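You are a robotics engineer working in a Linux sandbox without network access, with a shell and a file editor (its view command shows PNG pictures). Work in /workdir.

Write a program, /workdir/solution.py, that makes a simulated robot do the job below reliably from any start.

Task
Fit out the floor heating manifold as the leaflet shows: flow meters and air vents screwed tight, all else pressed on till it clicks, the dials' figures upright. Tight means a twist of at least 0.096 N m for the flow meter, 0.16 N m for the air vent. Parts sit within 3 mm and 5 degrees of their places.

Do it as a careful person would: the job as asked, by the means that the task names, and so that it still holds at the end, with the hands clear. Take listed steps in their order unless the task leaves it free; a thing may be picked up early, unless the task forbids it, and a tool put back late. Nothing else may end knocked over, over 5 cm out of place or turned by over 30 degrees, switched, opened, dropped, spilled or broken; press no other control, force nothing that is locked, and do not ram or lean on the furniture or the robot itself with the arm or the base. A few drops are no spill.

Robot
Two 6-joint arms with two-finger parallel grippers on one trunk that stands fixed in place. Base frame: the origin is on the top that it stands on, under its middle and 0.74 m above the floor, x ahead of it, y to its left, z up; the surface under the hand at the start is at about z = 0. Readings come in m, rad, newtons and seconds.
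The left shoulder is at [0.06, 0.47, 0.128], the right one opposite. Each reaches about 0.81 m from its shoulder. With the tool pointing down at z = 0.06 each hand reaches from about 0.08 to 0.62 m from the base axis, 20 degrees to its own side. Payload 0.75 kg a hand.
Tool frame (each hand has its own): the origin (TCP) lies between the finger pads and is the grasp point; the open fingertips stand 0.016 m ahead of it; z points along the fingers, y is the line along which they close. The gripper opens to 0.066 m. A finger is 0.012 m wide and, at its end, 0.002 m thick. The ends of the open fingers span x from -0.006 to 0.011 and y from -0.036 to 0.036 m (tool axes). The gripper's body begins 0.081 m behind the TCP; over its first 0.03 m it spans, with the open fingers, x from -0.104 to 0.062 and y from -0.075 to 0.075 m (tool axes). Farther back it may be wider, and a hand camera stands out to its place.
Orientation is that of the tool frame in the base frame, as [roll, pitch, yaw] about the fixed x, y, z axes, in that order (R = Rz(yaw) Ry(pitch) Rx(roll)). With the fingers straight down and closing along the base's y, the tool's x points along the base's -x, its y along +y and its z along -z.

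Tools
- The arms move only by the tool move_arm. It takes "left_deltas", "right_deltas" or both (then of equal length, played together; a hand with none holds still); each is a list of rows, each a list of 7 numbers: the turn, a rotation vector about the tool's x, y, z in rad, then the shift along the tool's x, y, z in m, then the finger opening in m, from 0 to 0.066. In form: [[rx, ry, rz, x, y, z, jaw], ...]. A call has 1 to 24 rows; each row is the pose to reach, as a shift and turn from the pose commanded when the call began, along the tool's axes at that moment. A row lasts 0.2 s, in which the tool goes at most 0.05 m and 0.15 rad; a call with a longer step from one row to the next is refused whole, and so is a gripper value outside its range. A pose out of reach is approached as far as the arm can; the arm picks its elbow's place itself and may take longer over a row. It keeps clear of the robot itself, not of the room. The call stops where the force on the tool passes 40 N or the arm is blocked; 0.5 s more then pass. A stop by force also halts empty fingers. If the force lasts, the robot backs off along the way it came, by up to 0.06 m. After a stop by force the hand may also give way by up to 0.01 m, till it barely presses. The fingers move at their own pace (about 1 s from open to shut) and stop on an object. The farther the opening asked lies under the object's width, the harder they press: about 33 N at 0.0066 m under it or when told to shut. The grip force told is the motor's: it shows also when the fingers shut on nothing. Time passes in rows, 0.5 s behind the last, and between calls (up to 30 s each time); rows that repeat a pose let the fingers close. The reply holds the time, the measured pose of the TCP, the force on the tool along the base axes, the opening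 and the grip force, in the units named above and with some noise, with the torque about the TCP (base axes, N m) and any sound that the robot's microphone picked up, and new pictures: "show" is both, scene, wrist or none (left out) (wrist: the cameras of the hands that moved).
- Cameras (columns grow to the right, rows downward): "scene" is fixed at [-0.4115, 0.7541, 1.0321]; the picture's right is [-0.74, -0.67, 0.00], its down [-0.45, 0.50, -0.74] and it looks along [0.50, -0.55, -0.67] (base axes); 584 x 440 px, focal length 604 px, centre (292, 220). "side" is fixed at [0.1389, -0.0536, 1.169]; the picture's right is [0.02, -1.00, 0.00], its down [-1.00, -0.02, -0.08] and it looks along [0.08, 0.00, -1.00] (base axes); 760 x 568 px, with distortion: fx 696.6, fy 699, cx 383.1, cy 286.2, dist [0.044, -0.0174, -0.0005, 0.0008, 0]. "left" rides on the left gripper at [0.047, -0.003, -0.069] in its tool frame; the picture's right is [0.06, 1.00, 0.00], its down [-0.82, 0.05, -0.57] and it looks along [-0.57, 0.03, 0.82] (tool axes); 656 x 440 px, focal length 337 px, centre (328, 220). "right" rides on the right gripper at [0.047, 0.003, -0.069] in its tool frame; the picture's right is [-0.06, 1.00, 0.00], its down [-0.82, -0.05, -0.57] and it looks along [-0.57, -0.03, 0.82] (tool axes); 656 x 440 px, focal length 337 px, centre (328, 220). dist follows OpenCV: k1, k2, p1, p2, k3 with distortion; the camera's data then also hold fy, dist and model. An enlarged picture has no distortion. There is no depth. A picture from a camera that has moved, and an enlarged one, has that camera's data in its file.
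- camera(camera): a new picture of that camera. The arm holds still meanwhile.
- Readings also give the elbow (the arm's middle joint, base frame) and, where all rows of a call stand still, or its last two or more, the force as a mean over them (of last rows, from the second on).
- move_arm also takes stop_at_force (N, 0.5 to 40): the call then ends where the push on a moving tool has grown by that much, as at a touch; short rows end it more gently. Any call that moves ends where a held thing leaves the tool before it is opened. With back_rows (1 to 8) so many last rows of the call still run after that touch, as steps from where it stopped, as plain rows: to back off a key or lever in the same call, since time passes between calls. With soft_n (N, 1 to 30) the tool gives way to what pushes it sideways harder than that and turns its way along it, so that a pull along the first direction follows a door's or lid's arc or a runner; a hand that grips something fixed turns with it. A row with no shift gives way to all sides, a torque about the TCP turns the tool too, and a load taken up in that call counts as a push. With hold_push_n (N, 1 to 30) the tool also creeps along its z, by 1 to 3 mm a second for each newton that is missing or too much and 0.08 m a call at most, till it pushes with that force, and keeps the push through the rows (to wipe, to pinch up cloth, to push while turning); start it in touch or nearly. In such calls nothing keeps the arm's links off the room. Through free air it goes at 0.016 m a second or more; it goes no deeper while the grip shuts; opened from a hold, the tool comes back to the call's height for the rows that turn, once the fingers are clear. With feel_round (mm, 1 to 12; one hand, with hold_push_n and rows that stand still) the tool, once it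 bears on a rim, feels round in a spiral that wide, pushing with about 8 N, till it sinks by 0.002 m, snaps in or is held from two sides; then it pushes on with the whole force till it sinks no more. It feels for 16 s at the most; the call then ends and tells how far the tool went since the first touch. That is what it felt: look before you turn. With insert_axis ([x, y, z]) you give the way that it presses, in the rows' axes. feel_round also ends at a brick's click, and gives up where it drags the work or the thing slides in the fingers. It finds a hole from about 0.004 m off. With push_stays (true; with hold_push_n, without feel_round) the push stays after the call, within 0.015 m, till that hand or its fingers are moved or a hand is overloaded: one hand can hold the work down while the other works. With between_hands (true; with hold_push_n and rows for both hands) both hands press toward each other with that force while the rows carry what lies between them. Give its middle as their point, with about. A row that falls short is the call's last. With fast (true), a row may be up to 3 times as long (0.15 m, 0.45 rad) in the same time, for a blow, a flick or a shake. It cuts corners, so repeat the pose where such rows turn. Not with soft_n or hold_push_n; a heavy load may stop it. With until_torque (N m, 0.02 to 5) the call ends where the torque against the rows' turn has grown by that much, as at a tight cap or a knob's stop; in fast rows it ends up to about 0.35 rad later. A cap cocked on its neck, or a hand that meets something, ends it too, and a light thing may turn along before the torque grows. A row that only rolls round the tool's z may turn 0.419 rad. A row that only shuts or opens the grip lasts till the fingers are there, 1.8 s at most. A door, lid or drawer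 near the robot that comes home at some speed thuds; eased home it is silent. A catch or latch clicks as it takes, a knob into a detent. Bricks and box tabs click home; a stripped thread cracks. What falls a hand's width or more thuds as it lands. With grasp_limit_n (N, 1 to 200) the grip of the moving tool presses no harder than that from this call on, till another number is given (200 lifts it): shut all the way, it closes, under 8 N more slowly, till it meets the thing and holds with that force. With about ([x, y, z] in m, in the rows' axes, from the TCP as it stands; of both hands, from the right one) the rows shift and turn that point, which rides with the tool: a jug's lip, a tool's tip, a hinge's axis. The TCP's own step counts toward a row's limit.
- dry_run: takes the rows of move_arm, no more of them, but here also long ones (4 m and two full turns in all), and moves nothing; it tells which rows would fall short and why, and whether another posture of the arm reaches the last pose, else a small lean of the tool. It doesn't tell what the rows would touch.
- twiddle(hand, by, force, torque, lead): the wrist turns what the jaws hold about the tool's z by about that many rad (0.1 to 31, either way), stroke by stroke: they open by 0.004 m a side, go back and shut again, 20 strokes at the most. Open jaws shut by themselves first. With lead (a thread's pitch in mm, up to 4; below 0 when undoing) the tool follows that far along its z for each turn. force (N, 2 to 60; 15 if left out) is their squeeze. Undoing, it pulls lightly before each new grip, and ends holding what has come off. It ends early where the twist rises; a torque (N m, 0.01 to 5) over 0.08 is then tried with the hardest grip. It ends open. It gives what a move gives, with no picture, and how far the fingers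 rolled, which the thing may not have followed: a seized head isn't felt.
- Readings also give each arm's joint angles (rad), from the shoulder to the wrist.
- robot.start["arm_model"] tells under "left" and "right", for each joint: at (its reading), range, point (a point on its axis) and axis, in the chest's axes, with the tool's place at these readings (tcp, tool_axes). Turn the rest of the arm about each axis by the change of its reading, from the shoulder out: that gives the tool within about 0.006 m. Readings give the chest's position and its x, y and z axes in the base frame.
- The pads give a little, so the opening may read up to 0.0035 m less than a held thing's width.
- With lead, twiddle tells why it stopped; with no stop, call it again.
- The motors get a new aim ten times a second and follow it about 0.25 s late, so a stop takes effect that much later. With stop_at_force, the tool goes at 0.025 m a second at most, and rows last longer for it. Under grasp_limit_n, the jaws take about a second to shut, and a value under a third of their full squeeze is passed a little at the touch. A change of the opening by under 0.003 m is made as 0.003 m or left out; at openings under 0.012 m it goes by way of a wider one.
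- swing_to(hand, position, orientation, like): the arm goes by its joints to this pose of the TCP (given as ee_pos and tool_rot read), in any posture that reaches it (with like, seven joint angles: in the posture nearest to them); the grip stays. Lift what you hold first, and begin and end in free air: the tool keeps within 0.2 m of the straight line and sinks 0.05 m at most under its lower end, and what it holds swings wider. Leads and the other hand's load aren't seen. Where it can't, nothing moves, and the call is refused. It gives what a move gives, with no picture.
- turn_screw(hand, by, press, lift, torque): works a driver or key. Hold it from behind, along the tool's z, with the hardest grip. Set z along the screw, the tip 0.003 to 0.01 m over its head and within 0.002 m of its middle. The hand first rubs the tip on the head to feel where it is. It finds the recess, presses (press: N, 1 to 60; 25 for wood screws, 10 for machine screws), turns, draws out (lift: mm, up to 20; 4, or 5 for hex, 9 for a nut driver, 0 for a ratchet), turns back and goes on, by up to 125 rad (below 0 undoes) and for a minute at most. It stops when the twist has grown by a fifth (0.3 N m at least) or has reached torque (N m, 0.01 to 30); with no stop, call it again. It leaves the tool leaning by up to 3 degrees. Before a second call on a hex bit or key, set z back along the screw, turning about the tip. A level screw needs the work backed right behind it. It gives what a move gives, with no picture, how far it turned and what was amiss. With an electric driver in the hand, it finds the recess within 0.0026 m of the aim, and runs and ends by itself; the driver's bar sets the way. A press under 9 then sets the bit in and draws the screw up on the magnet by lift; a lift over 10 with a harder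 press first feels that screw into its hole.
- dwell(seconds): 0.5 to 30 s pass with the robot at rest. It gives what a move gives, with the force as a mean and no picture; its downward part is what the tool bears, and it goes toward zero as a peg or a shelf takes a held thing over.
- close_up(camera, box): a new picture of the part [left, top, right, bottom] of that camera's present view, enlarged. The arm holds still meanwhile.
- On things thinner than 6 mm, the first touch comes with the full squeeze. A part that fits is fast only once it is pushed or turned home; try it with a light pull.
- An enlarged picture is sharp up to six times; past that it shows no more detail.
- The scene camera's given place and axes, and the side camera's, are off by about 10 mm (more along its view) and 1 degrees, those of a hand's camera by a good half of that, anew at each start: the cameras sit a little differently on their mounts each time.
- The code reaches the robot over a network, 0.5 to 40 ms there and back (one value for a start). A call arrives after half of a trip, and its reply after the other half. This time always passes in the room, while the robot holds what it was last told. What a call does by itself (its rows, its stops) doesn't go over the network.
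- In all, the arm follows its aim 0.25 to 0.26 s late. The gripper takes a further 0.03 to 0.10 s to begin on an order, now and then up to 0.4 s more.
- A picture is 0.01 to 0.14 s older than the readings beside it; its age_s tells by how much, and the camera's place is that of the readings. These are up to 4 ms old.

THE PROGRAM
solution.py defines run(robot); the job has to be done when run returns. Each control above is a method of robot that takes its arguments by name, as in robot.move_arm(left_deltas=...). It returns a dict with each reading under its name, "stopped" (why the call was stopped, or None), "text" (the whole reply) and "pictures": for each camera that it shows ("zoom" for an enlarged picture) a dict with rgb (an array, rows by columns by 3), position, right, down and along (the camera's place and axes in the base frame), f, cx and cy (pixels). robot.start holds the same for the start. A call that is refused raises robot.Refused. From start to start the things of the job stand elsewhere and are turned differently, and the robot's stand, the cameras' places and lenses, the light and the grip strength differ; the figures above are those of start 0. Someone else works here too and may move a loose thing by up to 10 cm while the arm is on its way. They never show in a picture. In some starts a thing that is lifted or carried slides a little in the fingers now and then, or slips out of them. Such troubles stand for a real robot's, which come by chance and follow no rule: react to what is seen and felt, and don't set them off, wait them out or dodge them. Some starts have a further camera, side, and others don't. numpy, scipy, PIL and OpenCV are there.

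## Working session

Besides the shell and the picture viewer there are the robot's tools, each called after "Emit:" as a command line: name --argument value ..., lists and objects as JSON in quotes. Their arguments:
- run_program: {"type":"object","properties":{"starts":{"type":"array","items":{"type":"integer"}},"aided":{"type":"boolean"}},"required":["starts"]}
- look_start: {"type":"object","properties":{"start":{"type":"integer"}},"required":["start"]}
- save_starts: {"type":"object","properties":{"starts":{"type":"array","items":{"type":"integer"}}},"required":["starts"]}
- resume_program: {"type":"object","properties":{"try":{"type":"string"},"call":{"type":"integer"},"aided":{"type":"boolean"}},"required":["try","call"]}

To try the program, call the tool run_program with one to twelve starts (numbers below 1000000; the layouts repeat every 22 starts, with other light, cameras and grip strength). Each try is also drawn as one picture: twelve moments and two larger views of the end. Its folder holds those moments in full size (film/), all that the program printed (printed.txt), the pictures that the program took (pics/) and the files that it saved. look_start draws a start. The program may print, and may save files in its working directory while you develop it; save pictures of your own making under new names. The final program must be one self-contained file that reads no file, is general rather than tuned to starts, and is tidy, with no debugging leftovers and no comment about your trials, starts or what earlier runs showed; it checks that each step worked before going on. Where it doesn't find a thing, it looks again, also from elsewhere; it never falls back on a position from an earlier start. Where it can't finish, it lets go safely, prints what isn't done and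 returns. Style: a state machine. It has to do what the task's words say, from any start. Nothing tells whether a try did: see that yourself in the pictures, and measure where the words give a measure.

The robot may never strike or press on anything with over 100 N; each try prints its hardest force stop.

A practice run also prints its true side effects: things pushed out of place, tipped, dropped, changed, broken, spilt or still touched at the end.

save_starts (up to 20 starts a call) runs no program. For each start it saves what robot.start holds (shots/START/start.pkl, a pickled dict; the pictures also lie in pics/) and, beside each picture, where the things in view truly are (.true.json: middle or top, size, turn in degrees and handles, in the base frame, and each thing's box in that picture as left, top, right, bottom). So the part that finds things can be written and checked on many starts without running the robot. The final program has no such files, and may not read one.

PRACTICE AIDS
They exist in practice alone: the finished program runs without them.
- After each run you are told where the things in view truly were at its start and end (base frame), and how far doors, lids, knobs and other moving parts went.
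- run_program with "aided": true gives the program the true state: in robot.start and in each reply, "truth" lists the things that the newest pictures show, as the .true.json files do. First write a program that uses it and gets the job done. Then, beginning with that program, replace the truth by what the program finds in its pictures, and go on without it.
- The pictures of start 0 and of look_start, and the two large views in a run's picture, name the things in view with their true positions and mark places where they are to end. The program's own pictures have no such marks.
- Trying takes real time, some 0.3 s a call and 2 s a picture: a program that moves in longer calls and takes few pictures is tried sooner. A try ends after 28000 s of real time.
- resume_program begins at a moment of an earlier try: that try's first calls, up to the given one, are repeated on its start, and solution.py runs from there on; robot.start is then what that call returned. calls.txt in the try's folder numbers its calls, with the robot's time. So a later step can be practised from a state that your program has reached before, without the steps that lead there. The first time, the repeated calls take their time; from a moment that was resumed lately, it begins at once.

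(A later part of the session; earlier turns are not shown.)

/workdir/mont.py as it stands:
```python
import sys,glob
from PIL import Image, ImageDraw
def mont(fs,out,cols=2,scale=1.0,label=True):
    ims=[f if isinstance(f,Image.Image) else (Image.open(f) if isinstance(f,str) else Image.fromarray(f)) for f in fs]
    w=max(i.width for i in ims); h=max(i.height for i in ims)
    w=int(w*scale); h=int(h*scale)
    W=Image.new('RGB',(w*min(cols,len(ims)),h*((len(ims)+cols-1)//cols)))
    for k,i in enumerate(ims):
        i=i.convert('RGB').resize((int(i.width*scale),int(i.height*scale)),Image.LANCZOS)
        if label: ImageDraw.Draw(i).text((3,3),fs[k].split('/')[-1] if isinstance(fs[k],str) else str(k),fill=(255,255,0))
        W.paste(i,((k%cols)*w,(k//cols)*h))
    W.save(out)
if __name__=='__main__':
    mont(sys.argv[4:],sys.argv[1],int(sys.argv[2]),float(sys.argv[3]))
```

Emit:
run_program --starts '[0,22,44,66]' --aided true

```text
start 0: the program ran to its end; ended at 213 s after 102 calls; force stops 0; side effects: none; picture: runs/016_start0/film.png
truly, at the start (base frame, m): flow meter middle [0.203, 0.189, 0.011], turned 111.0 degrees; locking collar middle [0.432, -0.198, 0.008], turned -36.0 degrees; adapter ring middle [0.2, -0.521, 0.006], turned 142.0 degrees; valve actuator middle [0.314, -0.332, 0.026], turned -107.0 degrees; flow meter middle [0.39, 0.144, 0.011], turned 7.0 degrees; locking collar middle [0.022, -0.325, 0.008], turned 106.0 degrees; adapter ring middle [0.473, -0.265, 0.006], turned -71.0 degrees; valve actuator middle [0.088, -0.099, 0.026], turned -144.0 degrees; flow meter middle [0.126, 0.033, 0.011], turned 94.0 degrees; locking collar middle [0.114, -0.199, 0.008], turned -94.0 degrees; adapter ring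 middle [0.236, -0.414, 0.006], turned -52.0 degrees; valve actuator middle [0.514, -0.378, 0.026], turned -165.0 degrees; flow meter middle [0.397, 0.083, 0.011], turned -25.0 degrees; locking collar middle [0.301, -0.264, 0.008], turned 27.0 degrees; adapter ring middle [0.159, -0.309, 0.006], turned -172.0 degrees; valve actuator middle [0.345, -0.5, 0.026], turned -139.0 degrees
truly, at the end (base frame, m): flow meter middle [0.203, 0.189, 0.011], turned 111.0 degrees; locking collar middle [0.432, -0.198, 0.008], turned -36.0 degrees; adapter ring middle [0.2, -0.521, 0.006], turned 142.0 degrees; valve actuator middle [0.314, -0.332, 0.026], turned -107.0 degrees; flow meter middle [0.39, 0.144, 0.011], turned 7.0 degrees; locking collar middle [0.022, -0.325, 0.008], turned 106.0 degrees; adapter ring middle [0.473, -0.265, 0.006], turned -71.0 degrees; valve actuator middle [0.088, -0.099, 0.026], turned -144.0 degrees; flow meter middle [0.126, 0.033, 0.011], turned 94.0 degrees; locking collar middle [0.114, -0.199, 0.008], turned -94.0 degrees; adapter ring middle [0.236, -0.414, 0.006], turned -52.0 degrees; valve actuator middle [0.514, -0.378, 0.026], turned -165.0 degrees; flow meter middle [0.397, 0.083, 0.011], turned -25.0 degrees; locking collar middle [0.301, -0.264, 0.008], turned 27.0 degrees; adapter ring middle [0.159, -0.309, 0.006], turned -172.0 degrees; valve actuator middle [0.345, -0.5, 0.026], turned -139.0 degrees
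Not done: flow meter 2, flow meter 3, locking collar 2, locking collar 3

start 22: the program ran to its end; ended at 457 s after 290 calls; force stops 0; side effects: none; picture: runs/016_start22/film.png
truly, at the start (base frame, m): flow meter middle [0.203, 0.189, 0.011], turned 111.0 degrees; locking collar middle [0.432, -0.198, 0.008], turned -36.0 degrees; adapter ring middle [0.2, -0.521, 0.006], turned 142.0 degrees; valve actuator middle [0.314, -0.332, 0.026], turned -107.0 degrees; flow meter middle [0.39, 0.144, 0.011], turned 7.0 degrees; locking collar middle [0.022, -0.325, 0.008], turned 106.0 degrees; adapter ring middle [0.473, -0.265, 0.006], turned -71.0 degrees; valve actuator middle [0.088, -0.099, 0.026], turned -144.0 degrees; flow meter middle [0.126, 0.033, 0.011], turned 94.0 degrees; locking collar middle [0.114, -0.199, 0.008], turned -94.0 degrees; adapter ring middle [0.236, -0.414, 0.006], turned -52.0 degrees; valve actuator middle [0.514, -0.378, 0.026], turned -165.0 degrees; flow meter middle [0.397, 0.083, 0.011], turned -25.0 degrees; locking collar middle [0.301, -0.264, 0.008], turned 27.0 degrees; adapter ring middle [0.159, -0.309, 0.006], turned -172.0 degrees; valve actuator middle [0.345, -0.5, 0.026], turned -139.0 degrees
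truly, at the end (base frame, m): flow meter middle [0.203, 0.189, 0.011], turned 111.0 degrees; locking collar middle [0.432, -0.198, 0.008], turned -36.0 degrees; adapter ring middle [0.2, -0.521, 0.006], turned 142.0 degrees; valve actuator middle [0.314, -0.332, 0.026], turned -107.0 degrees; flow meter middle [0.39, 0.144, 0.011], turned 7.0 degrees; locking collar middle [0.022, -0.325, 0.008], turned 106.0 degrees; adapter ring middle [0.473, -0.265, 0.006], turned -71.0 degrees; valve actuator middle [0.088, -0.099, 0.026], turned -144.0 degrees; flow meter middle [0.126, 0.033, 0.011], turned 94.0 degrees; locking collar middle [0.114, -0.199, 0.008], turned -94.0 degrees; adapter ring middle [0.236, -0.414, 0.006], turned -52.0 degrees; valve actuator middle [0.514, -0.378, 0.026], turned -165.0 degrees; flow meter middle [0.397, 0.083, 0.011], turned -25.0 degrees; locking collar middle [0.301, -0.264, 0.008], turned 27.0 degrees; adapter ring middle [0.159, -0.309, 0.006], turned -172.0 degrees; valve actuator middle [0.345, -0.5, 0.026], turned -139.0 degrees

start 44: the program ran to its end; ended at 130 s after 125 calls; force stops 0; side effects: none; picture: runs/016_start44/film.png
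truly, at the start (base frame, m): flow meter middle [0.203, 0.189, 0.011], turned 111.0 degrees; locking collar middle [0.432, -0.198, 0.008], turned -36.0 degrees; adapter ring middle [0.2, -0.521, 0.006], turned 142.0 degrees; valve actuator middle [0.314, -0.332, 0.026], turned -107.0 degrees; flow meter middle [0.39, 0.144, 0.011], turned 7.0 degrees; locking collar middle [0.022, -0.325, 0.008], turned 106.0 degrees; adapter ring middle [0.473, -0.265, 0.006], turned -71.0 degrees; valve actuator middle [0.088, -0.099, 0.026], turned -144.0 degrees; flow meter middle [0.126, 0.033, 0.011], turned 94.0 degrees; locking collar middle [0.114, -0.199, 0.008], turned -94.0 degrees; adapter ring middle [0.236, -0.414, 0.006], turned -52.0 degrees; valve actuator middle [0.514, -0.378, 0.026], turned -165.0 degrees; flow meter middle [0.397, 0.083, 0.011], turned -25.0 degrees; locking collar middle [0.301, -0.264, 0.008], turned 27.0 degrees; adapter ring middle [0.159, -0.309, 0.006], turned -172.0 degrees; valve actuator middle [0.345, -0.5, 0.026], turned -139.0 degrees
truly, at the end (base frame, m): flow meter middle [0.203, 0.189, 0.011], turned 111.0 degrees; locking collar middle [0.432, -0.198, 0.008], turned -36.0 degrees; adapter ring middle [0.2, -0.521, 0.006], turned 142.0 degrees; valve actuator middle [0.314, -0.332, 0.026], turned -107.0 degrees; flow meter middle [0.39, 0.144, 0.011], turned 7.0 degrees; locking collar middle [0.022, -0.325, 0.008], turned 106.0 degrees; adapter ring middle [0.473, -0.265, 0.006], turned -71.0 degrees; valve actuator middle [0.088, -0.099, 0.026], turned -144.0 degrees; flow meter middle [0.126, 0.033, 0.011], turned 94.0 degrees; locking collar middle [0.114, -0.199, 0.008], turned -94.0 degrees; adapter ring middle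 [0.236, -0.414, 0.006], turned -52.0 degrees; valve actuator middle [0.514, -0.378, 0.026], turned -165.0 degrees; flow meter middle [0.397, 0.083, 0.011], turned -25.0 degrees; locking collar middle [0.301, -0.264, 0.008], turned 27.0 degrees; adapter ring middle [0.159, -0.309, 0.006], turned -172.0 degrees; valve actuator middle [0.345, -0.5, 0.026], turned -139.0 degrees
The manifold is fitted out.

start 66: the program ran to its end; ended at 159 s after 153 calls; force stops 0; side effects: none; picture: runs/016_start66/film.png
truly, at the start (base frame, m): flow meter middle [0.203, 0.189, 0.011], turned 111.0 degrees; locking collar middle [0.432, -0.198, 0.008], turned -36.0 degrees; adapter ring middle [0.2, -0.521, 0.006], turned 142.0 degrees; valve actuator middle [0.314, -0.332, 0.026], turned -107.0 degrees; flow meter middle [0.39, 0.144, 0.011], turned 7.0 degrees; locking collar middle [0.022, -0.325, 0.008], turned 106.0 degrees; adapter ring middle [0.473, -0.265, 0.006], turned -71.0 degrees; valve actuator middle [0.088, -0.099, 0.026], turned -144.0 degrees; flow meter middle [0.126, 0.033, 0.011], turned 94.0 degrees; locking collar middle [0.114, -0.199, 0.008], turned -94.0 degrees; adapter ring middle [0.236, -0.414, 0.006], turned -52.0 degrees; valve actuator middle [0.514, -0.378, 0.026], turned -165.0 degrees; flow meter middle [0.397, 0.083, 0.011], turned -25.0 degrees; locking collar middle [0.301, -0.264, 0.008], turned 27.0 degrees; adapter ring middle [0.159, -0.309, 0.006], turned -172.0 degrees; valve actuator middle [0.345, -0.5, 0.026], turned -139.0 degrees
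truly, at the end (base frame, m): flow meter middle [0.203, 0.189, 0.011], turned 111.0 degrees; locking collar middle [0.432, -0.198, 0.008], turned -36.0 degrees; adapter ring middle [0.2, -0.521, 0.006], turned 142.0 degrees; valve actuator middle [0.215, -0.095, 0.129], turned -67.0 degrees; flow meter middle [0.39, 0.144, 0.011], turned 7.0 degrees; locking collar middle [0.022, -0.325, 0.008], turned 106.0 degrees; adapter ring middle [0.473, -0.265, 0.006], turned -71.0 degrees; valve actuator middle [0.215, 0.055, 0.129], turned -35.0 degrees; flow meter middle [0.126, 0.033, 0.011], turned 94.0 degrees; locking collar middle [0.114, -0.199, 0.008], turned -94.0 degrees; adapter ring middle [0.215, 0.055, 0.104], turned 58.0 degrees; valve actuator middle [0.514, -0.378, 0.026], turned -165.0 degrees; flow meter middle [0.397, 0.083, 0.011], turned -25.0 degrees; locking collar middle [0.301, -0.264, 0.008], turned 27.0 degrees; adapter ring middle [0.215, -0.095, 0.105], turned -161.0 degrees; valve actuator middle [0.345, -0.5, 0.026], turned -139.0 degrees
The manifold is fitted out.
```

```bash
cd /workdir && grep -v "look [lr]" runs/016_start0/dev.txt | cut -c1-220 | head -60; echo; grep -v "look [lr]" runs/016_start44/dev.txt | cut -c1-200 | tail -n +8
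```

```text
0 #0 LOCATE 
25 #22     scan missing [4, 2, 2, 2, 3, 1, 1] interest 998 + ['valve actuator [  50. -313.   26.] tilt 0 d8.4', 'adapter ring [ -29. -394.    5.] tilt 2 d9.7', 'locking collar [ 168. -178.    7.] tilt 0 d9.7', 'locking c
25 #22     scan missing [4, 2, 2, 2, 3, 1, 1] interest 937 + [] - []
25 #22     scan missing [4, 1, 2, 2, 3, 0, 1] interest 894 + ['air vent [ 32. 220.  16.] tilt 89 d10.4', 'red dial [-200.  287.   15.] tilt 0 d15.7'] - []
25 #22     scan missing [2, 1, 1, 2, 2, 0, 1] interest 986 + ['air vent [ 32. 213.  15.] tilt 89 d6.0', 'valve actuator [-176.  -78.   26.] tilt 0 d7.9', 'flow meter [-62. 209.  10.] tilt 95 d7.3', 'flow meter [-139.   5
25 #22     scan missing [2, 1, 1, 1, 2, 0, 1] interest 969 + ['adapter ring [-104. -289.    6.] tilt 1 d21.1'] - []
25 #22     scan missing [0, 1, 1, 1, 2, 0, 0] interest 856 + ['blue dial [218. 356.  15.] tilt 1 d8.8', 'flow meter [131. 102.  10.] tilt 95 d5.9', 'flow meter [126. 164.   8.] tilt 95 d5.7'] - []
25 #22 PLAN 
25 #22   pick ('left', 'flow meter [131. 102.  10.] tilt 95 d5.9', 'lean 60', 'spin 180', 'score 4.3')
25 #22 APPROACH 
42 #24     scan missing [0, 1, 1, 1, 2, 0, 0] interest 856 + [] - []
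42 #24 PLAN 
42 #24   pick ('left', 'flow meter [130.  99.   8.] tilt 97 d0.9', 'lean -72', 'spin 0', 'score -2.0')
42 #24 APPROACH 
48 #26     scan missing [0, 1, 1, 1, 2, 0, 0] interest 853 + [] - []
48 #26 PLAN 
48 #26   pick None
48 #26 SEARCH 
51 #28     scan missing [0, 1, 1, 1, 2, 0, 0] interest 1143 + [] - []
51 #28 PLAN 
51 #28   pick None
51 #28 SEARCH 
55 #30     scan missing [0, 1, 1, 1, 2, 0, 0] interest 844 + [] - []
55 #30 PLAN 
55 #30   pick None
55 #30 SEARCH 
61 #33     scan missing [0, 1, 1, 1, 2, 0, 0] interest 689 + [] - []
61 #33 PLAN 
61 #33   pick None
61 #33 SEARCH 
66 #35     scan missing [0, 1, 1, 1, 2, 0, 0] interest 599 + [] - []
66 #35 PLAN 
66 #35   pick None
66 #35 SEARCH 
71 #37     scan missing [0, 1, 1, 1, 2, 0, 0] interest 475 + [] - []
71 #37 PLAN 
71 #37   pick None
71 #37 SEARCH 
78 #40     scan missing [0, 1, 1, 1, 2, 0, 0] interest 351 + [] - []
78 #40 PLAN 
78 #40   pick None
78 #40 SEARCH 
82 #42     scan missing [0, 1, 1, 1, 2, 0, 0] interest 311 + [] - []
82 #42 PLAN 
82 #42   pick None
82 #42 SEARCH 
89 #45     scan missing [0, 1, 1, 1, 2, 0, 0] interest 252 + [] - []
89 #45 PLAN 
89 #45   pick None
89 #45 SEARCH 
95 #47     scan missing [0, 1, 0, 1, 2, 0, 0] interest 214 + ['locking collar [-243. -305.    7.] tilt 1 d5.8'] - []
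95 #47 PLAN 
95 #47   pick None
95 #47 SEARCH 
100 #50     scan missing [0, 1, 0, 1, 2, 0, 0] interest 162 + [] - []
100 #50 PLAN 
100 #50   pick None
100 #50 SEARCH 
104 #52     scan missing [0, 1, 0, 1, 2, 0, 0] interest 138 + [] - []
104 #52 PLAN 

18 #16 PLAN 
18 #16   pick None
18 #16 SEARCH 
34 #19     scan missing [0, 1, 1, 1, 0, 1, 0] interest 570 + [] - []
34 #19 PLAN 
34 #19   pick None
34 #19 SEARCH 
42 #22     scan missing [0, 1, 1, 1, 0, 1, 0] interest 454 + [] - []
42 #22 PLAN 
42 #22   pick None
42 #22 SEARCH 
50 #25     scan missing [0, 1, 1, 1, 0, 1, 0] interest 359 + [] - []
50 #25 PLAN 
50 #25   pick None
50 #25 SEARCH 
56 #28     scan missing [0, 1, 1, 1, 0, 0, 0] interest 279 + ['red dial [-200.  279.   16.] tilt 1 d6.2'] - []
56 #28 PLAN 
56 #28   pick ('left', 'red dial [-200.  279.   16.] tilt 1 d6.2', 'lean -0', 'spin 270', 'score 5.9')
56 #28 APPROACH 
61 #30     scan missing [0, 1, 1, 1, 0, 0, 0] interest 271 + [] - []
61 #31 PLAN 
61 #31   pick ('left', 'red dial [-199.  279.   18.] tilt 1 d0.9', 'lean -0', 'spin 280', 'score 5.9')
61 #31 APPROACH 
62 #33     scan missing [0, 1, 1, 1, 0, 0, 0] interest 267 + [] - []
62 #33 GRASP 
64 #34       line z 46.9 [0.6 0.5 1.6] F [-1.  -0.3  2. ]
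64 #36       line z 44.8 [ 0.1 -0.1  0.6] F [ 0.   2.4 -0.9]
66 #37       line z 30.8 [ 0.5 -0.3  1.1] F [-0.7 -0.9  2.1]
69 #39       line z 66.8 [ 0.4 -0.6 -0.6] F [ 0.1  0.2 -3.2]
69 #40     held True 0.80 117 mid [ 2.5  0.1 13.3] lean -0.9 0.5 jaw 38.4
69 #41 CARRY 
71 #43     held True 0.70 117 mid [ 2.6  0.1 13.2] lean -0.7 0.6 jaw 38.4
71 #44 INSERT red dial on the flow bar
75 #49       line z 153.4 [ 0.2 -0.8 -0.5] F [ 3.3 -3.6  0.1]
75 #50     held True 0.69 117 mid [ 2.5  0.1 13.2] lean -0.7 0.6 jaw 38.4
76 #52       line z 152.5 [-0.4  0.2  0.1] F [-1.2  0.7 -0.9]
77 #53       line z 149.6 [ 0.2 -0.6  1.3] F [ 1.1 -1.6  1.9]
77 #54       line z 146.6 [-0.1 -0.4  1.2] F [-0.3  0.4  3.5]
78 #55       line z 143.6 [ 0.1 -0.5  3.1] F [-1.7  2.5  7.9]
79 #56       line z 153.5 [-0.3  0.3  0.5] F [-0.4  0.8 -2.3]
79 #57     held True 0.71 117 mid [ 2.5  0.1 13.2] lean -0.7 0.5 jaw 38.4
81 #60       line z 152.5 [-0.   0.  -1.1] F [ 2.6 -3.1  0. ]
81 #61       line z 148.4 [-0.2 -0.3 -0.4] F [ 1.4 -2.2  4.1]
82 #62       line z 145.4 [-0.1 -0.3  1.7] F [0.2 0.4 7.4]
83 #63       line z 142.4 [-0.  -0.2  2.5] F [-0.2  0.   5.9]
84 #64       line z 139.4 [-0.2 -0.4  3. ] F [-0.5  0.2  6.1]
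84 #64 PRESS 
84 #65       press 12 z 114.1 [-0.3 -0.3 -0.2 -0.2 -0.3 -1.1] F [ 0.7 -0.4  5.5]
85 #66       press 20 z 113.0 [-0.2 -0.1 -0.1 -0.1 -0.5 -1.4] F [ 0.7 -0.8 12.4]
86 #67       press 27 z 111.5 [-0.2 -0.1 -0.2 -0.3 -0.6 -1.2] F [ 2.2 -2.5 19.4]
87 #68       press 33 z 110.4 [-0.2 -0.2 -0.3 -0.2 -0.6 -0.1] F [ 1.1 -1.7 19.7]
87 #68 RELEASE 
90 #72     seated red dial on the flow bar True 0.89 176 [-0.1 -0.6  0.   0.1 -0.2  5. ]
90 #72 PLAN 
90 #72   pick ('left', 'blue dial [212. 352.  17.] tilt 1 d5.2', 'lean -0', 'spin 340', 'score 5.9')
90 #72 APPROACH 
92 #74     scan missing [0, 1, 1, 1, 0, 0, 0] interest 266 + [] - ['red dial [-199.  279.   18.] tilt 1 d0.9']
92 #75 PLAN 
92 #75   pick ('left', 'blue dial [213. 352.  16.] tilt 1 d0.9', 'lean -0', 'spin 320', 'score 5.9')
92 #75 APPROACH 
94 #77     scan missing [0, 1, 1, 1, 0, 0, 0] interest 265 + [] - []
94 #77 GRASP 
96 #78       line z 45.8 [ 0.5 -1.4  0.2] F [0.6 0.1 1.1]
97 #81       line z 43.9 [ 0.2 -0.4  0.2] F [-4.2  2.3 -0.6]
98 #82       line z 29.9 [-0.2 -0.3  0.6] F [0.2 0.  0.9]
101 #84       line z 65.1 [-0.1 -0.3  0.6] F [-0.2 -0.5 -2.9]
101 #85     held True 0.80 116 mid [ 2.   0.2 13.3] lean -0.2 -0.2 jaw 38.4
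101 #86 CARRY 
104 #88     held True 0.77 116 mid [ 2.1  0.2 13.2] lean -0.4 -0.4 jaw 38.4
104 #89 INSERT blue dial on the return bar
105 #90       line z 138.4 [ 0.5 -0.4  0.8] F [ 0.1 -0.2  2.1]
105 #91     held True 0.75 116 mid [ 2.1  0.2 13.2] lean -0.5 -0.3 jaw 38.4
108 #95       line z 137.4 [ 0.1 -0.1  0.8] F [-0.9  2.2 -2.4]
108 #96       line z 135.2 [-0.   0.  -0.3] F [ 1.  -2.   1.1]
109 #97       line z 132.2 [-0.1 -0.2  1.7] F [-0.2  0.8  3.4]
110 #98       line z 129.2 [-0.3 -0.   2.6] F [-1.1  1.3  8.1]
111 #99       line z 138.4 [-0.  0. -1.] F [ 0.5 -0.1 -2.6]
111 #100     held True 0.75 116 mid [ 2.1  0.2 13.2] lean -0.5 -0.3 jaw 38.4
112 #103       line z 137.5 [ 0.1 -0.1 -0.9] F [ 3.  -5.4 -0.2]
113 #104       line z 133.6 [-0.2 -0.2 -0.1] F [-0.9 -1.8  4.9]
114 #105       line z 130.6 [-0.1 -0.2  2.3] F [-0.6  1.7  5.7]
114 #106       line z 127.6 [-0.3 -0.1  2.9] F [-1.   3.1  8.3]
116 #108       line z 138.5 [-0.4  0.6 -1. ] F [ 3.1 -5.5  0.1]
116 #109     held True 0.76 116 mid [ 2.1  0.2 13.2] lean -0.6 -0.4 jaw 38.4
117 #111       line z 137.4 [-0.2  0.2  0.2] F [ 0.7 -1.6  0. ]
118 #112       line z 134.6 [0.6 0.7 0.4] F [ 0.  -1.3  1.5]
118 #113       line z 131.6 [0.8 1.  1.6] F [-1.   2.9  5.2]
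119 #114       line z 128.6 [0.7 1.2 2.5] F [-0.3  2.7  7. ]
120 #115       line z 125.6 [0.7 1.  1.7] F [-1.3  1.3  8.1]
121 #116       line z 122.6 [0.8 0.8 3.5] F [-1.5  4.6 10.8]
121 #116 PRESS 
122 #117       press 12 z 97.9 [-0.1 -0.1  0.1  0.  -0.3 -0.6] F [-1.2  0.5  9.6]
122 #118       press 20 z 97.3 [-0.1  0.  -0.1 -0.1 -0.4 -0.3] F [-0.1 -0.7 15.4]
123 #119       press 27 z 97.0 [-0.1  0.  -0.1 -0.2 -0.6 -0.3] F [ 0.6 -1.4 17.9]
124 #120       press 33 z 96.7 [-0.1  0.  -0.1 -0.1 -0.5 -0.8] F [ 0.1  0.3 20.4]
124 #120 RELEASE 
127 #124     seated blue dial on the return bar True 0.93 176 [-0.3  0.  -0.   0.3 -0.2  5.4]
127 #124 PLAN 
127 #124 FINISH 
130 #125 {'troute': 0, 'tfollow': 0, 'tlook': 2, 'tscan': 18, 'tchoose': 0, 'tnext_vantage': 1, 'tline': 0, 'tsight_held': 0, 'tpress': 0, 'tsight_seated': 0} cpu 24
```

```bash
cd /workdir && grep -v "look [lr]" runs/016_start22/dev.txt | cut -c1-170 | tail -n +8 | head -150
```

```text
18 #16 PLAN 
18 #16   pick ('left', 'air vent [-19. 415.  15.] tilt 89 d46.9', 'lean -60', 'spin 0', 'score 5.3')
18 #16 APPROACH 
35 #18     scan missing [0, 0, 1, 2, 1, 0, 0] interest 985 + ['air vent [-14. 424.  12.] tilt 89 d1.0'] - ['air vent [-19. 415.  15.] tilt 89 d46.9']
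35 #18 PLAN 
35 #18   pick ('left', 'air vent [-14. 424.  12.] tilt 89 d1.0', 'lean 60', 'spin 180', 'score 3.1')
35 #18 APPROACH 
40 #20     scan missing [0, 0, 1, 2, 1, 0, 0] interest 943 + [] - []
40 #20 GRASP 
41 #21       line z 33.3 [-0.1 -0.4  0.4] F [0.4 0.1 1.3]
42 #23       line z 32.8 [-0.6 -0.5  0. ] F [-0.6 -0.6  0.4]
43 #24       line z 20.6 [ 0.8 -0.1  0.1] F [0.9 0.2 2.5]
46 #26       line z 55.3 [-0.5  0.2 -0.7] F [-0.2  0.  -3.7]
46 #27     held True 0.77 93 mid [-0.5 -0.3  9.3] lean 57.9 1.0 jaw 28.5
46 #27 CARRY 
53 #30     held True 0.79 99 mid [-0.8  0.5 11.3] lean 56.3 -0.5 jaw 28.8
53 #30 INSERT air vent on the flow bar
56 #35       line z 154.9 [ 0.2  0.3 -3.5] F [ 5.5 -7.5 -1.2]
56 #36     held True 0.77 99 mid [-0.8  0.5 11.4] lean 56.1 -0.6 jaw 28.8
60 #41       line z 154.0 [-0.6  0.5  0.1] F [ 1.  -1.1 -2.9]
61 #42       line z 151.1 [ 0.9 -0.2  0.7] F [ 0.3 -0.2  1.1]
62 #43       line z 148.1 [ 0.4  0.  -0.2] F [ 1.1 -0.8  4. ]
62 #44       line z 145.1 [ 0.6 -0.4  2.8] F [ 2.2 -2.1  5.3]
62 #44 RELEASE 
64 #46       ! move_arm ['heard: thud']
65 #48     seated air vent on the flow bar False 0.34 140 [-1.3  2.1 -0.   2.5  1.3 -9.2]
65 #48 PLAN 
65 #48 SCREW air vent on the flow bar
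65 #48     strokes left lean 0 angle 0
65 #48     strokes right lean 0 angle 320
72 #51     seated air vent on the flow bar False 0.23 139 [-0.8 -1.7 -0.   1.2  1.6 -1.5]
76 #54       turn 80 twist -0.03 z 150.8 jaw 0.0 F [-1.4 -0.9 -1.3]
78 #55       turn 80 twist -0.02 z 151.2 jaw 0.0 F [2.  2.8 0.8]
79 #56       turn 80 twist 0.03 z 151.1 jaw 0.0 F [ 0.1 -0.7 -0.7]
81 #57       turn 80 twist -0.00 z 151.1 jaw 0.0 F [ 1.2  1.4 -0.5]
90 #62       turn 80 twist 0.01 z 151.0 jaw 0.0 F [-0.9 -0.6  0.5]
91 #63       turn 80 twist 0.01 z 150.3 jaw 0.0 F [ 0.5 -0.4  1.6]
93 #64       turn 80 twist -0.01 z 150.4 jaw 0.0 F [-0.8 -0.1 -0.5]
94 #65       turn 80 twist 0.01 z 150.4 jaw 0.0 F [0.1 1.8 1.8]
103 #70       turn 80 twist -0.00 z 148.2 jaw 0.0 F [0.6 0.7 0.3]
104 #71       turn 80 twist 0.03 z 148.4 jaw 0.0 F [-2.3 -2.7 -1.7]
106 #72       turn 80 twist -0.02 z 149.5 jaw 0.0 F [-0.9  0.4  0.7]
108 #73       turn 80 twist 0.04 z 148.2 jaw 0.0 F [-0.2  1.   0.4]
116 #78       turn 80 twist 0.04 z 147.4 jaw 0.0 F [0.3 1.  0.7]
118 #79       turn 80 twist -0.01 z 147.6 jaw 0.0 F [0.5 0.3 0.9]
120 #80       turn 80 twist 0.00 z 147.4 jaw 0.0 F [-1.  -0.9 -0.6]
121 #81       turn 80 twist -0.00 z 147.4 jaw 0.0 F [ 0.5 -0.5  1.7]
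130 #86       turn 80 twist 0.05 z 147.3 jaw 0.0 F [ 1.1 -0.6  1.1]
131 #87       turn 80 twist 0.01 z 147.4 jaw 0.0 F [-1.7 -1.1 -1.3]
133 #88       turn 80 twist 0.01 z 147.7 jaw 0.0 F [-2.3 -2.6 -0.5]
134 #89       turn 80 twist 0.02 z 147.2 jaw 0.0 F [-0.9  0.3  0.6]
143 #94       turn 80 twist 0.02 z 147.5 jaw 0.0 F [0.4 0.  0.3]
145 #95       turn 80 twist -0.00 z 147.6 jaw 0.0 F [0.8 0.2 1.2]
146 #96       turn 80 twist 0.02 z 147.6 jaw 0.0 F [-1.3 -1.5 -0.4]
148 #97       turn 80 twist -0.02 z 147.5 jaw 0.0 F [0.1 0.4 1.3]
157 #102       turn 80 twist -0.00 z 147.2 jaw 0.0 F [-0.1  0.8  1.2]
158 #103       turn 80 twist -0.01 z 147.3 jaw 0.0 F [-1.5 -1.2 -0.6]
160 #104       turn 80 twist 0.00 z 147.2 jaw 0.0 F [-2.1 -2.9 -1. ]
161 #105       turn 80 twist 0.05 z 147.4 jaw 0.0 F [-0.1 -0.1  0.2]
168 #109     seated air vent on the flow bar False 0.27 140 [ -1.3   2.1  -0.    2.5   1.5 -10.9]
168 #109 PLAN 
168 #109 SCREW air vent on the flow bar
168 #109     strokes left lean 0 angle 0
168 #109     strokes right lean 0 angle 320
168 #111     seated air vent on the flow bar False 0.24 140 [-0.5 -1.5 -0.   1.2  1.5 -1.8]
172 #114       turn 80 twist -0.03 z 150.6 jaw 0.0 F [-1.1 -1.6 -1.8]
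174 #115       turn 80 twist 0.03 z 150.9 jaw 0.0 F [-1.8 -1.9 -1.4]
175 #116       turn 80 twist -0.00 z 151.2 jaw 0.0 F [0.5 0.  0.3]
177 #117       turn 80 twist 0.03 z 151.0 jaw 0.0 F [1.2 1.4 1. ]
186 #122       turn 80 twist 0.01 z 150.6 jaw 0.0 F [-1.1 -1.9  0.6]
187 #123       turn 80 twist -0.02 z 150.7 jaw 0.0 F [-1.7 -1.5  0.1]
189 #124       turn 80 twist -0.01 z 150.3 jaw 0.0 F [-0.4 -0.7  1.1]
190 #125       turn 80 twist 0.02 z 150.0 jaw 0.0 F [-0.3 -0.3  0. ]
200 #131       turn 80 twist 0.00 z 145.4 jaw 0.0 F [ 0.5  1.7 -0.6]
201 #132       turn 80 twist -0.01 z 147.9 jaw 0.0 F [ 0.3  1.5 -2.1]
203 #133       turn 80 twist -0.02 z 148.2 jaw 0.0 F [ 1.6  2.  -0.1]
204 #134       turn 80 twist 0.05 z 147.8 jaw 0.0 F [1.  2.  0.2]
213 #139       turn 80 twist -0.01 z 147.3 jaw 0.0 F [-1.7 -3.6 -1.2]
215 #140       turn 80 twist 0.04 z 147.6 jaw 0.0 F [-0.6 -0.9 -1. ]
216 #141       turn 80 twist -0.00 z 147.4 jaw 0.0 F [0.5 0.1 0.6]
218 #142       turn 80 twist 0.01 z 147.3 jaw 0.0 F [0.7 0.7 0.6]
226 #147       turn 80 twist 0.02 z 147.8 jaw 0.0 F [-1.9 -3.4 -0.5]
228 #148       turn 80 twist 0.05 z 147.8 jaw 0.0 F [-0.1  0.2  0.8]
230 #149       turn 80 twist 0.02 z 147.6 jaw 0.0 F [-1.7 -2.2  0. ]
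231 #150       turn 80 twist 0.01 z 147.3 jaw 0.0 F [-0.7  0.4  1.3]
240 #155       turn 80 twist -0.02 z 147.8 jaw 0.0 F [-0.3  0.  -0.1]
241 #156       turn 80 twist -0.00 z 147.7 jaw 0.0 F [-2.1 -3.5 -0.8]
243 #157       turn 80 twist 0.01 z 147.6 jaw 0.0 F [1.2 1.1 1.3]
244 #158       turn 80 twist 0.02 z 147.5 jaw 0.0 F [-0.8 -1.2  0.1]
253 #163       turn 80 twist 0.01 z 147.9 jaw 0.0 F [ 0.2 -0.3 -0.3]
255 #164       turn 80 twist -0.01 z 147.9 jaw 0.0 F [-1.5 -2.8 -0.6]
256 #165       turn 80 twist 0.05 z 147.5 jaw 0.0 F [ 0.1 -0.6  0. ]
258 #166       turn 80 twist -0.03 z 147.4 jaw 0.0 F [1.2 0.9 1.2]
264 #170     seated air vent on the flow bar False 0.25 139 [ -1.3   2.1  -0.    2.5   1.6 -10. ]
264 #170 PLAN 
264 #170 SCREW air vent on the flow bar
264 #170     strokes left lean 0 angle 0
264 #170     strokes right lean 0 angle 320
265 #172     seated air vent on the flow bar False 0.23 140 [ 1.6  7.8 -0.1  3.3 -1.1  1.2]
269 #175       turn 80 twist -0.01 z 152.1 jaw 0.0 F [-2.3 -2.1 -1.9]
271 #176       turn 80 twist 0.01 z 150.8 jaw 0.0 F [2.4 2.1 1. ]
272 #177       turn 80 twist -0.01 z 150.7 jaw 0.0 F [-2.  -2.2 -2.1]
274 #178       turn 80 twist -0.04 z 150.9 jaw 0.0 F [ 0.   0.  -0.8]
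282 #183       turn 80 twist -0.02 z 150.0 jaw 0.0 F [-2.  -1.5 -0.7]
284 #184       turn 80 twist -0.00 z 150.2 jaw 0.0 F [-0.2 -0.9 -0.4]
285 #185       turn 80 twist -0.01 z 150.3 jaw 0.0 F [ 0.2 -0.2  0.2]
287 #186       turn 80 twist 0.03 z 149.9 jaw 0.0 F [-0.5  0.1  0.8]
296 #191       turn 80 twist -0.01 z 149.6 jaw 0.0 F [-1.7 -1.8  0.2]
297 #192       turn 80 twist 0.01 z 148.0 jaw 0.0 F [1.5 2.2 1.9]
299 #193       turn 80 twist 0.00 z 148.2 jaw 0.0 F [-1.5 -2.3 -1.7]
300 #194       turn 80 twist 0.01 z 149.0 jaw 0.0 F [-0.7 -0.6 -0.7]
309 #199       turn 80 twist 0.01 z 147.7 jaw 0.0 F [-1.   0.2  0.1]
310 #200       turn 80 twist -0.03 z 147.5 jaw 0.0 F [-1.2 -1.4  0.3]
312 #201       turn 80 twist 0.02 z 147.6 jaw 0.0 F [-2.1 -3.2 -0.8]
314 #202       turn 80 twist 0.00 z 147.7 jaw 0.0 F [-1.3 -2.1 -0.7]
322 #207       turn 80 twist 0.00 z 147.9 jaw 0.0 F [0.6 0.3 1.2]
324 #208       turn 80 twist 0.03 z 147.8 jaw 0.0 F [-0.4 -0.3  0. ]
325 #209       turn 80 twist 0.00 z 147.8 jaw 0.0 F [-0.5 -0.1 -0.4]
327 #210       turn 80 twist 0.00 z 147.3 jaw 0.0 F [-1.1 -1.3 -0.2]
336 #215       turn 80 twist 0.01 z 147.3 jaw 0.0 F [0.4 0.1 1.3]
337 #216       turn 80 twist -0.04 z 147.7 jaw 0.0 F [-1.2 -1.2 -1.1]
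339 #217       turn 80 twist -0.01 z 147.6 jaw 0.0 F [-1.4 -2.  -0.7]
340 #218       turn 80 twist 0.03 z 147.5 jaw 0.0 F [-0.9 -0.1  0. ]
349 #223       turn 80 twist -0.02 z 147.2 jaw 0.0 F [-1.1 -1.4 -0.1]
351 #224       turn 80 twist -0.01 z 147.4 jaw 0.0 F [-1.8 -1.1 -1.4]
352 #225       turn 80 twist 0.01 z 147.4 jaw 0.0 F [-2.1 -2.8 -0.9]
354 #226       turn 80 twist -0.02 z 147.5 jaw 0.0 F [0.1 0.9 1.1]
360 #230     seated air vent on the flow bar False 0.29 139 [ -0.9   2.2   0.    2.5   1.7 -10.4]
360 #230 PLAN 
360 #230 SCREW air vent on the flow bar
360 #230     strokes left lean 0 angle 0
360 #230     strokes right lean 0 angle 320
361 #232     seated air vent on the flow bar False 0.21 140 [-1.  -1.8 -0.   1.2  1.5 -1.9]
365 #235       turn 80 twist 0.00 z 151.2 jaw 0.0 F [-1.5 -1.2 -1.7]
367 #236       turn 80 twist -0.02 z 151.4 jaw 0.0 F [0.4 0.4 1.2]
368 #237       turn 80 twist -0.00 z 151.2 jaw 0.0 F [0.5 0.5 0. ]
370 #238       turn 80 twist -0.00 z 151.3 jaw 0.0 F [ 0.8  2.3 -0.2]
379 #243       turn 80 twist 0.01 z 151.5 jaw 0.0 F [-1.1 -0.4 -0.6]
380 #244       turn 80 twist -0.01 z 150.0 jaw 0.0 F [0.3 1.  0.8]
382 #245       turn 80 twist 0.01 z 150.4 jaw 0.0 F [-0.4  0.1  0.2]
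383 #246       turn 80 twist 0.00 z 150.4 jaw 0.0 F [-1.9 -2.  -0.6]
392 #251       turn 80 twist 0.04 z 149.2 jaw 0.0 F [-1.4 -2.4 -0.7]
394 #252       turn 80 twist -0.02 z 146.1 jaw 0.0 F [ 0.9  1.5 -0.7]
395 #253       turn 80 twist 0.02 z 149.2 jaw 0.0 F [-0.5 -1.  -2. ]
397 #254       turn 80 twist 0.02 z 146.9 jaw 0.0 F [3.  2.5 0.6]
405 #259       turn 80 twist -0.02 z 147.8 jaw 0.0 F [-1.8 -1.9 -1. ]
407 #260       turn 80 twist -0.01 z 147.7 jaw 0.0 F [-0.8 -0.4  0.8]
408 #261       turn 80 twist -0.01 z 147.7 jaw 0.0 F [-1.2 -0.4 -0.8]
410 #262       turn 80 twist 0.02 z 147.5 jaw 0.0 F [-0.3  0.2  0.9]
419 #267       turn 80 twist 0.00 z 148.0 jaw 0.0 F [-0.3  0.4 -0.6]
```

```bash
cd /workdir && R=runs/016_start22; python3 mont.py v/a.png 3 0.8 $R/o0020_scan.jpg $R/o0027_held.jpg $R/o0030_held.jpg $R/o0036_held.jpg $R/o0048_seated.jpg $R/o0051_seated.jpg; R=runs/016_start44; python3 mont.py v/b.png 3 0.8 $R/o0040_held.jpg $R/o0050_held.jpg $R/o0072_seated.jpg $R/o0091_held.jpg $R/o0124_seated.jpg $R/o0077_scan.jpg;  grep -v "look [lr]" runs/016_start66/dev.txt | cut -c1-170 | tail -n +8 | grep -v "PLAN\|scan"
```

```text
19 #16   pick ('right', 'adapter ring [ -30. -395.    6.] tilt 2 d12.9', 'lean -0', 'spin 100', 'score 3.1')
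19 #16 APPROACH 
35 #19 GRASP 
36 #20       line z 34.8 [1.4 0.4 0.5] F [ 0.2 -0.1  1.8]
37 #22       line z 33.0 [ 0.6  0.7 -0.7] F [0.5 0.1 1.4]
39 #23       line z 19.0 [0.3 0.1 0.8] F [-0.3  0.2  2.5]
41 #25       line z 53.9 [0.5 0.2 0.4] F [ 0.6  0.1 -3.4]
41 #26     held True 0.98 118 mid [ 2.   0.1 12. ] lean 1.2 -0.1 jaw 34.9
41 #26 CARRY 
45 #28     held True 0.89 117 mid [ 2.1  0.1 12. ] lean 1.0 -0.1 jaw 34.9
45 #28 INSERT adapter ring 1
48 #31       line z 130.4 [-0.2 -0.4  0.1] F [ 0.4  0.8 -2.8]
48 #32     held True 0.91 118 mid [ 2.   0.1 12. ] lean 1.1 -0.2 jaw 34.9
49 #34       line z 129.4 [ 0.3  0.4 -0.1] F [0.7 5.9 2. ]
50 #35       line z 126.3 [0.2 0.4 2.9] F [1.7 4.5 1.1]
52 #37       line z 130.4 [ 0.2  0.5 -0.5] F [2.5 5.7 2.4]
52 #38     held True 0.94 118 mid [ 2.   0.1 12.1] lean 1.1 -0.0 jaw 34.9
53 #40       line z 129.4 [ 0.2 -0.   0.2] F [-0.6  0.2  0.8]
54 #41       line z 126.6 [ 0.1 -0.   1.3] F [-0.4  2.7  1.8]
55 #42       line z 123.6 [0.5 0.  1.4] F [0.9 2.8 2.4]
56 #43       line z 120.6 [0.5 0.2 2.4] F [1.3 3.6 1.6]
56 #44       line z 117.6 [ 0.8  0.3 -0.1] F [1.6 5.7 1. ]
57 #45       line z 114.6 [0.7 0.3 2.6] F [2.5 7.2 7.1]
57 #45 PRESS 
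58 #46       press 12 z 99.2 [ 0.4 -0.1 -0.   0.9  0.1  0.1] F [ 0.7 -1.5  2.2]
59 #47       press 20 z 99.3 [ 0.4 -0.  -0.   0.9 -0.1 -0.1] F [0.1 0.4 8.4]
60 #48       press 27 z 99.2 [ 0.4 -0.  -0.   0.9 -0.1 -0.1] F [ 2.3  4.8 13.7]
61 #49       ! move_arm ['heard: snap']
61 #49       press 33 z 99.1 [ 0.3  0.1 -0.1  1.1  0.4 -1.3] F [-0.3 -1.1 16.1]
61 #49 RELEASE 
64 #53     seated adapter ring 1 True 0.70 121 [ 4.1 -3.7 -0.   0.1  0.   0.2]
64 #53   pick ('right', 'adapter ring [-108. -288.    6.] tilt 1 d2.3', 'lean -0', 'spin 60', 'score 3.9')
64 #53 APPROACH 
68 #55 GRASP 
69 #56       line z 34.7 [ 1.2 -0.4  1.6] F [ 1.5 -0.3  1.2]
70 #59       line z 32.3 [-0.5  0.3 -0. ] F [-0.1  0.2  0.6]
72 #60       line z 18.3 [0.3 0.6 0.8] F [0.1 0.4 2.4]
75 #62       line z 53.3 [ 0.2 -0.2  0.6] F [ 0.5  0.1 -3.9]
75 #63     held True 1.00 115 mid [ 2.4  0.1 11.6] lean 0.5 0.1 jaw 34.4
75 #63 CARRY 
77 #65     held True 0.97 116 mid [ 2.4  0.1 11.5] lean 0.5 0.3 jaw 34.4
77 #65 INSERT adapter ring 4
79 #68       line z 129.9 [-0.  -0.5 -1.2] F [3.  5.5 0.4]
79 #69     held True 0.88 115 mid [ 2.5  0.1 11.3] lean 0.3 0.4 jaw 34.4
83 #74       line z 128.7 [0.3 1.3 1.8] F [-1.1 -1.1 -2. ]
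84 #75       line z 127.5 [-0.3  0.5  0.2] F [ 0.9  1.3 -0.2]
84 #76       line z 124.5 [0.1 0.7 0.8] F [0.8 0.3 2.6]
85 #77       line z 121.5 [-0.1  0.  -1.2] F [-0.7 -0.5  2.1]
86 #78       line z 118.5 [-0.2  0.6  0.1] F [1.2 3.1 1. ]
86 #79       line z 115.5 [-0.2  0.4  1.8] F [-0.3  2.3  7. ]
87 #80       line z 112.5 [-0.1  0.5  4.6] F [-2.4 -3.1 10.7]
87 #80 PRESS 
88 #81       press 12 z 99.8 [ 0.3 -0.2  0.1 -0.1  0.6 -0.1] F [-0.3 -1.5 10.7]
89 #82       press 20 z 99.7 [ 0.3 -0.1  0.1 -0.2  0.5  0.1] F [-1.1 -1.5 14.7]
90 #83       press 27 z 99.7 [ 0.2 -0.1  0.1 -0.3  0.2 -0.1] F [-1.2 -1.9 16.9]
91 #84       press 33 z 99.7 [ 0.2 -0.1  0.1 -0.2  0.2 -0.2] F [ 0.4  0.  24.1]
91 #84 RELEASE 
94 #88     seated adapter ring 4 True 0.65 121 [-3.8  1.6 -0.  -0.2  0.4  1.4]
94 #88   pick ('right', 'valve actuator [  48. -313.   27.] tilt 0 d15.5', 'lean -0', 'spin 30', 'score 5.9')
94 #88 APPROACH 
96 #90 GRASP 
97 #91       line z 52.4 [ 0.1 -0.3  0.7] F [ 0.8 -0.3  2. ]
98 #93       line z 50.7 [0.6 0.6 0.8] F [0.5 0.7 3.2]
99 #94       line z 36.7 [0.4 0.3 0.9] F [ 0.2 -0.1  2.5]
102 #96       line z 71.6 [-0.3 -0.3  0.1] F [ 0.  -0.1 -3.3]
102 #97     held True 0.80 218 mid [ 2.4 -0.   8.6] lean 0.5 -0.0 jaw 42.7
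102 #97 CARRY 
105 #99     held True 0.82 217 mid [ 2.4 -0.   8.5] lean 0.6 -0.1 jaw 42.7
105 #99 INSERT valve actuator 4
106 #100       line z 148.2 [-0.2  0.3  1.2] F [0.8 2.3 1.2]
106 #101     held True 0.80 218 mid [ 2.4 -0.   8.5] lean 0.6 -0.0 jaw 42.7
110 #106       line z 147.3 [ 0.7 -0.7 -1.1] F [1.2 2.4 1.7]
110 #107       line z 143.2 [ 0.5 -0.  -0.6] F [0.1 0.5 0.9]
111 #108       line z 140.2 [0.1 0.5 0.5] F [0.3 1.2 0. ]
112 #109       line z 137.2 [-0.   0.5  2.2] F [ 0.6 -0.8  6.1]
113 #110       line z 134.2 [0.  0.6 5.2] F [-0.8 -0.7 15. ]
113 #110 PRESS 
114 #111       press 12 z 105.1 [ 0.4 -0.1  0.  -0.1  0.3 -0.1] F [-0.7 -1.8 11.6]
114 #112       press 20 z 105.0 [ 0.3 -0.1  0.  -0.   0.2  0. ] F [-0.5  0.5 15.2]
115 #113       press 27 z 105.0 [ 0.2 -0.1  0.  -0.   0.2 -0.1] F [-0.9 -1.3 17.1]
116 #114       press 33 z 104.9 [ 0.2 -0.1  0.   0.   0.2  0.1] F [ 0.9  2.4 24. ]
116 #114 RELEASE 
119 #118     seated valve actuator 4 True 0.85 259 [-0.3  0.2  0.   0.2  0.5  1.1]
119 #118   pick ('left', 'valve actuator [-176.  -78.   26.] tilt 0 d8.4', 'lean -0', 'spin 290', 'score 5.2')
119 #118 APPROACH 
127 #121   pick ('left', 'valve actuator [-179.  -79.   27.] tilt 0 d0.9', 'lean -0', 'spin 180', 'score 5.0')
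127 #121 APPROACH 
129 #123 GRASP 
131 #124       line z 53.4 [ 0.5 -0.3 -0.4] F [  0.2 -12.   -0.3]
132 #126       line z 52.3 [ 0.6 -0.  -2. ] F [  0.7 -12.5  -0.9]
133 #127       line z 38.3 [ 0.5  0.1 -0.9] F [ 0.5 -1.8  2.8]
136 #129       line z 71.5 [ 0.4 -0.2 -1.7] F [ 0.6 -0.8 -4. ]
136 #130     held True 0.74 217 mid [1.1 0.1 9.4] lean -0.2 -0.0 jaw 42.4
136 #130 CARRY 
141 #132     held True 0.74 217 mid [1.  0.1 9.6] lean -0.4 0.1 jaw 42.4
141 #132 INSERT valve actuator 1
142 #134       line z 149.4 [-0.3 -0.1  0.4] F [ 0.7 -1.7 -3.9]
142 #135     held True 0.75 217 mid [1.  0.1 9.5] lean -0.3 0.0 jaw 42.4
146 #140       line z 148.2 [-0.1  1.  -1.1] F [ 1.  -3.2 -2. ]
147 #141       line z 144.1 [ 0.2  0.7 -0.3] F [ 1.  -0.7  0.7]
148 #142       line z 141.1 [ 0.3 -0.7  0. ] F [0.3 1.  1. ]
148 #143       line z 138.1 [-0.1 -0.2  1.3] F [ 0.2 -0.8  1.4]
149 #144       line z 135.1 [ 0.  -0.4  3.4] F [-0.2 -0.3 13.6]
149 #144 PRESS 
150 #145       press 12 z 103.2 [-0.3 -0.2 -0.  -0.1 -0.2  0.2] F [-0.6  0.5 10.1]
151 #146       press 20 z 103.4 [-0.3 -0.1 -0.  -0.1  0.1 -0.2] F [ 0.3 -1.7 16.6]
152 #147       press 27 z 103.2 [-0.2 -0.1 -0.  -0.2  0.1 -0.1] F [-1.4  1.3 16.9]
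153 #148       press 33 z 103.1 [-0.3 -0.  -0.  -0.2  0.1 -0.1] F [-0.5  0.9 21.2]
153 #148 RELEASE 
156 #152     seated valve actuator 1 True 0.81 265 [0.4 0.  0.  0.3 0.1 1.3]
156 #152 FINISH 
```

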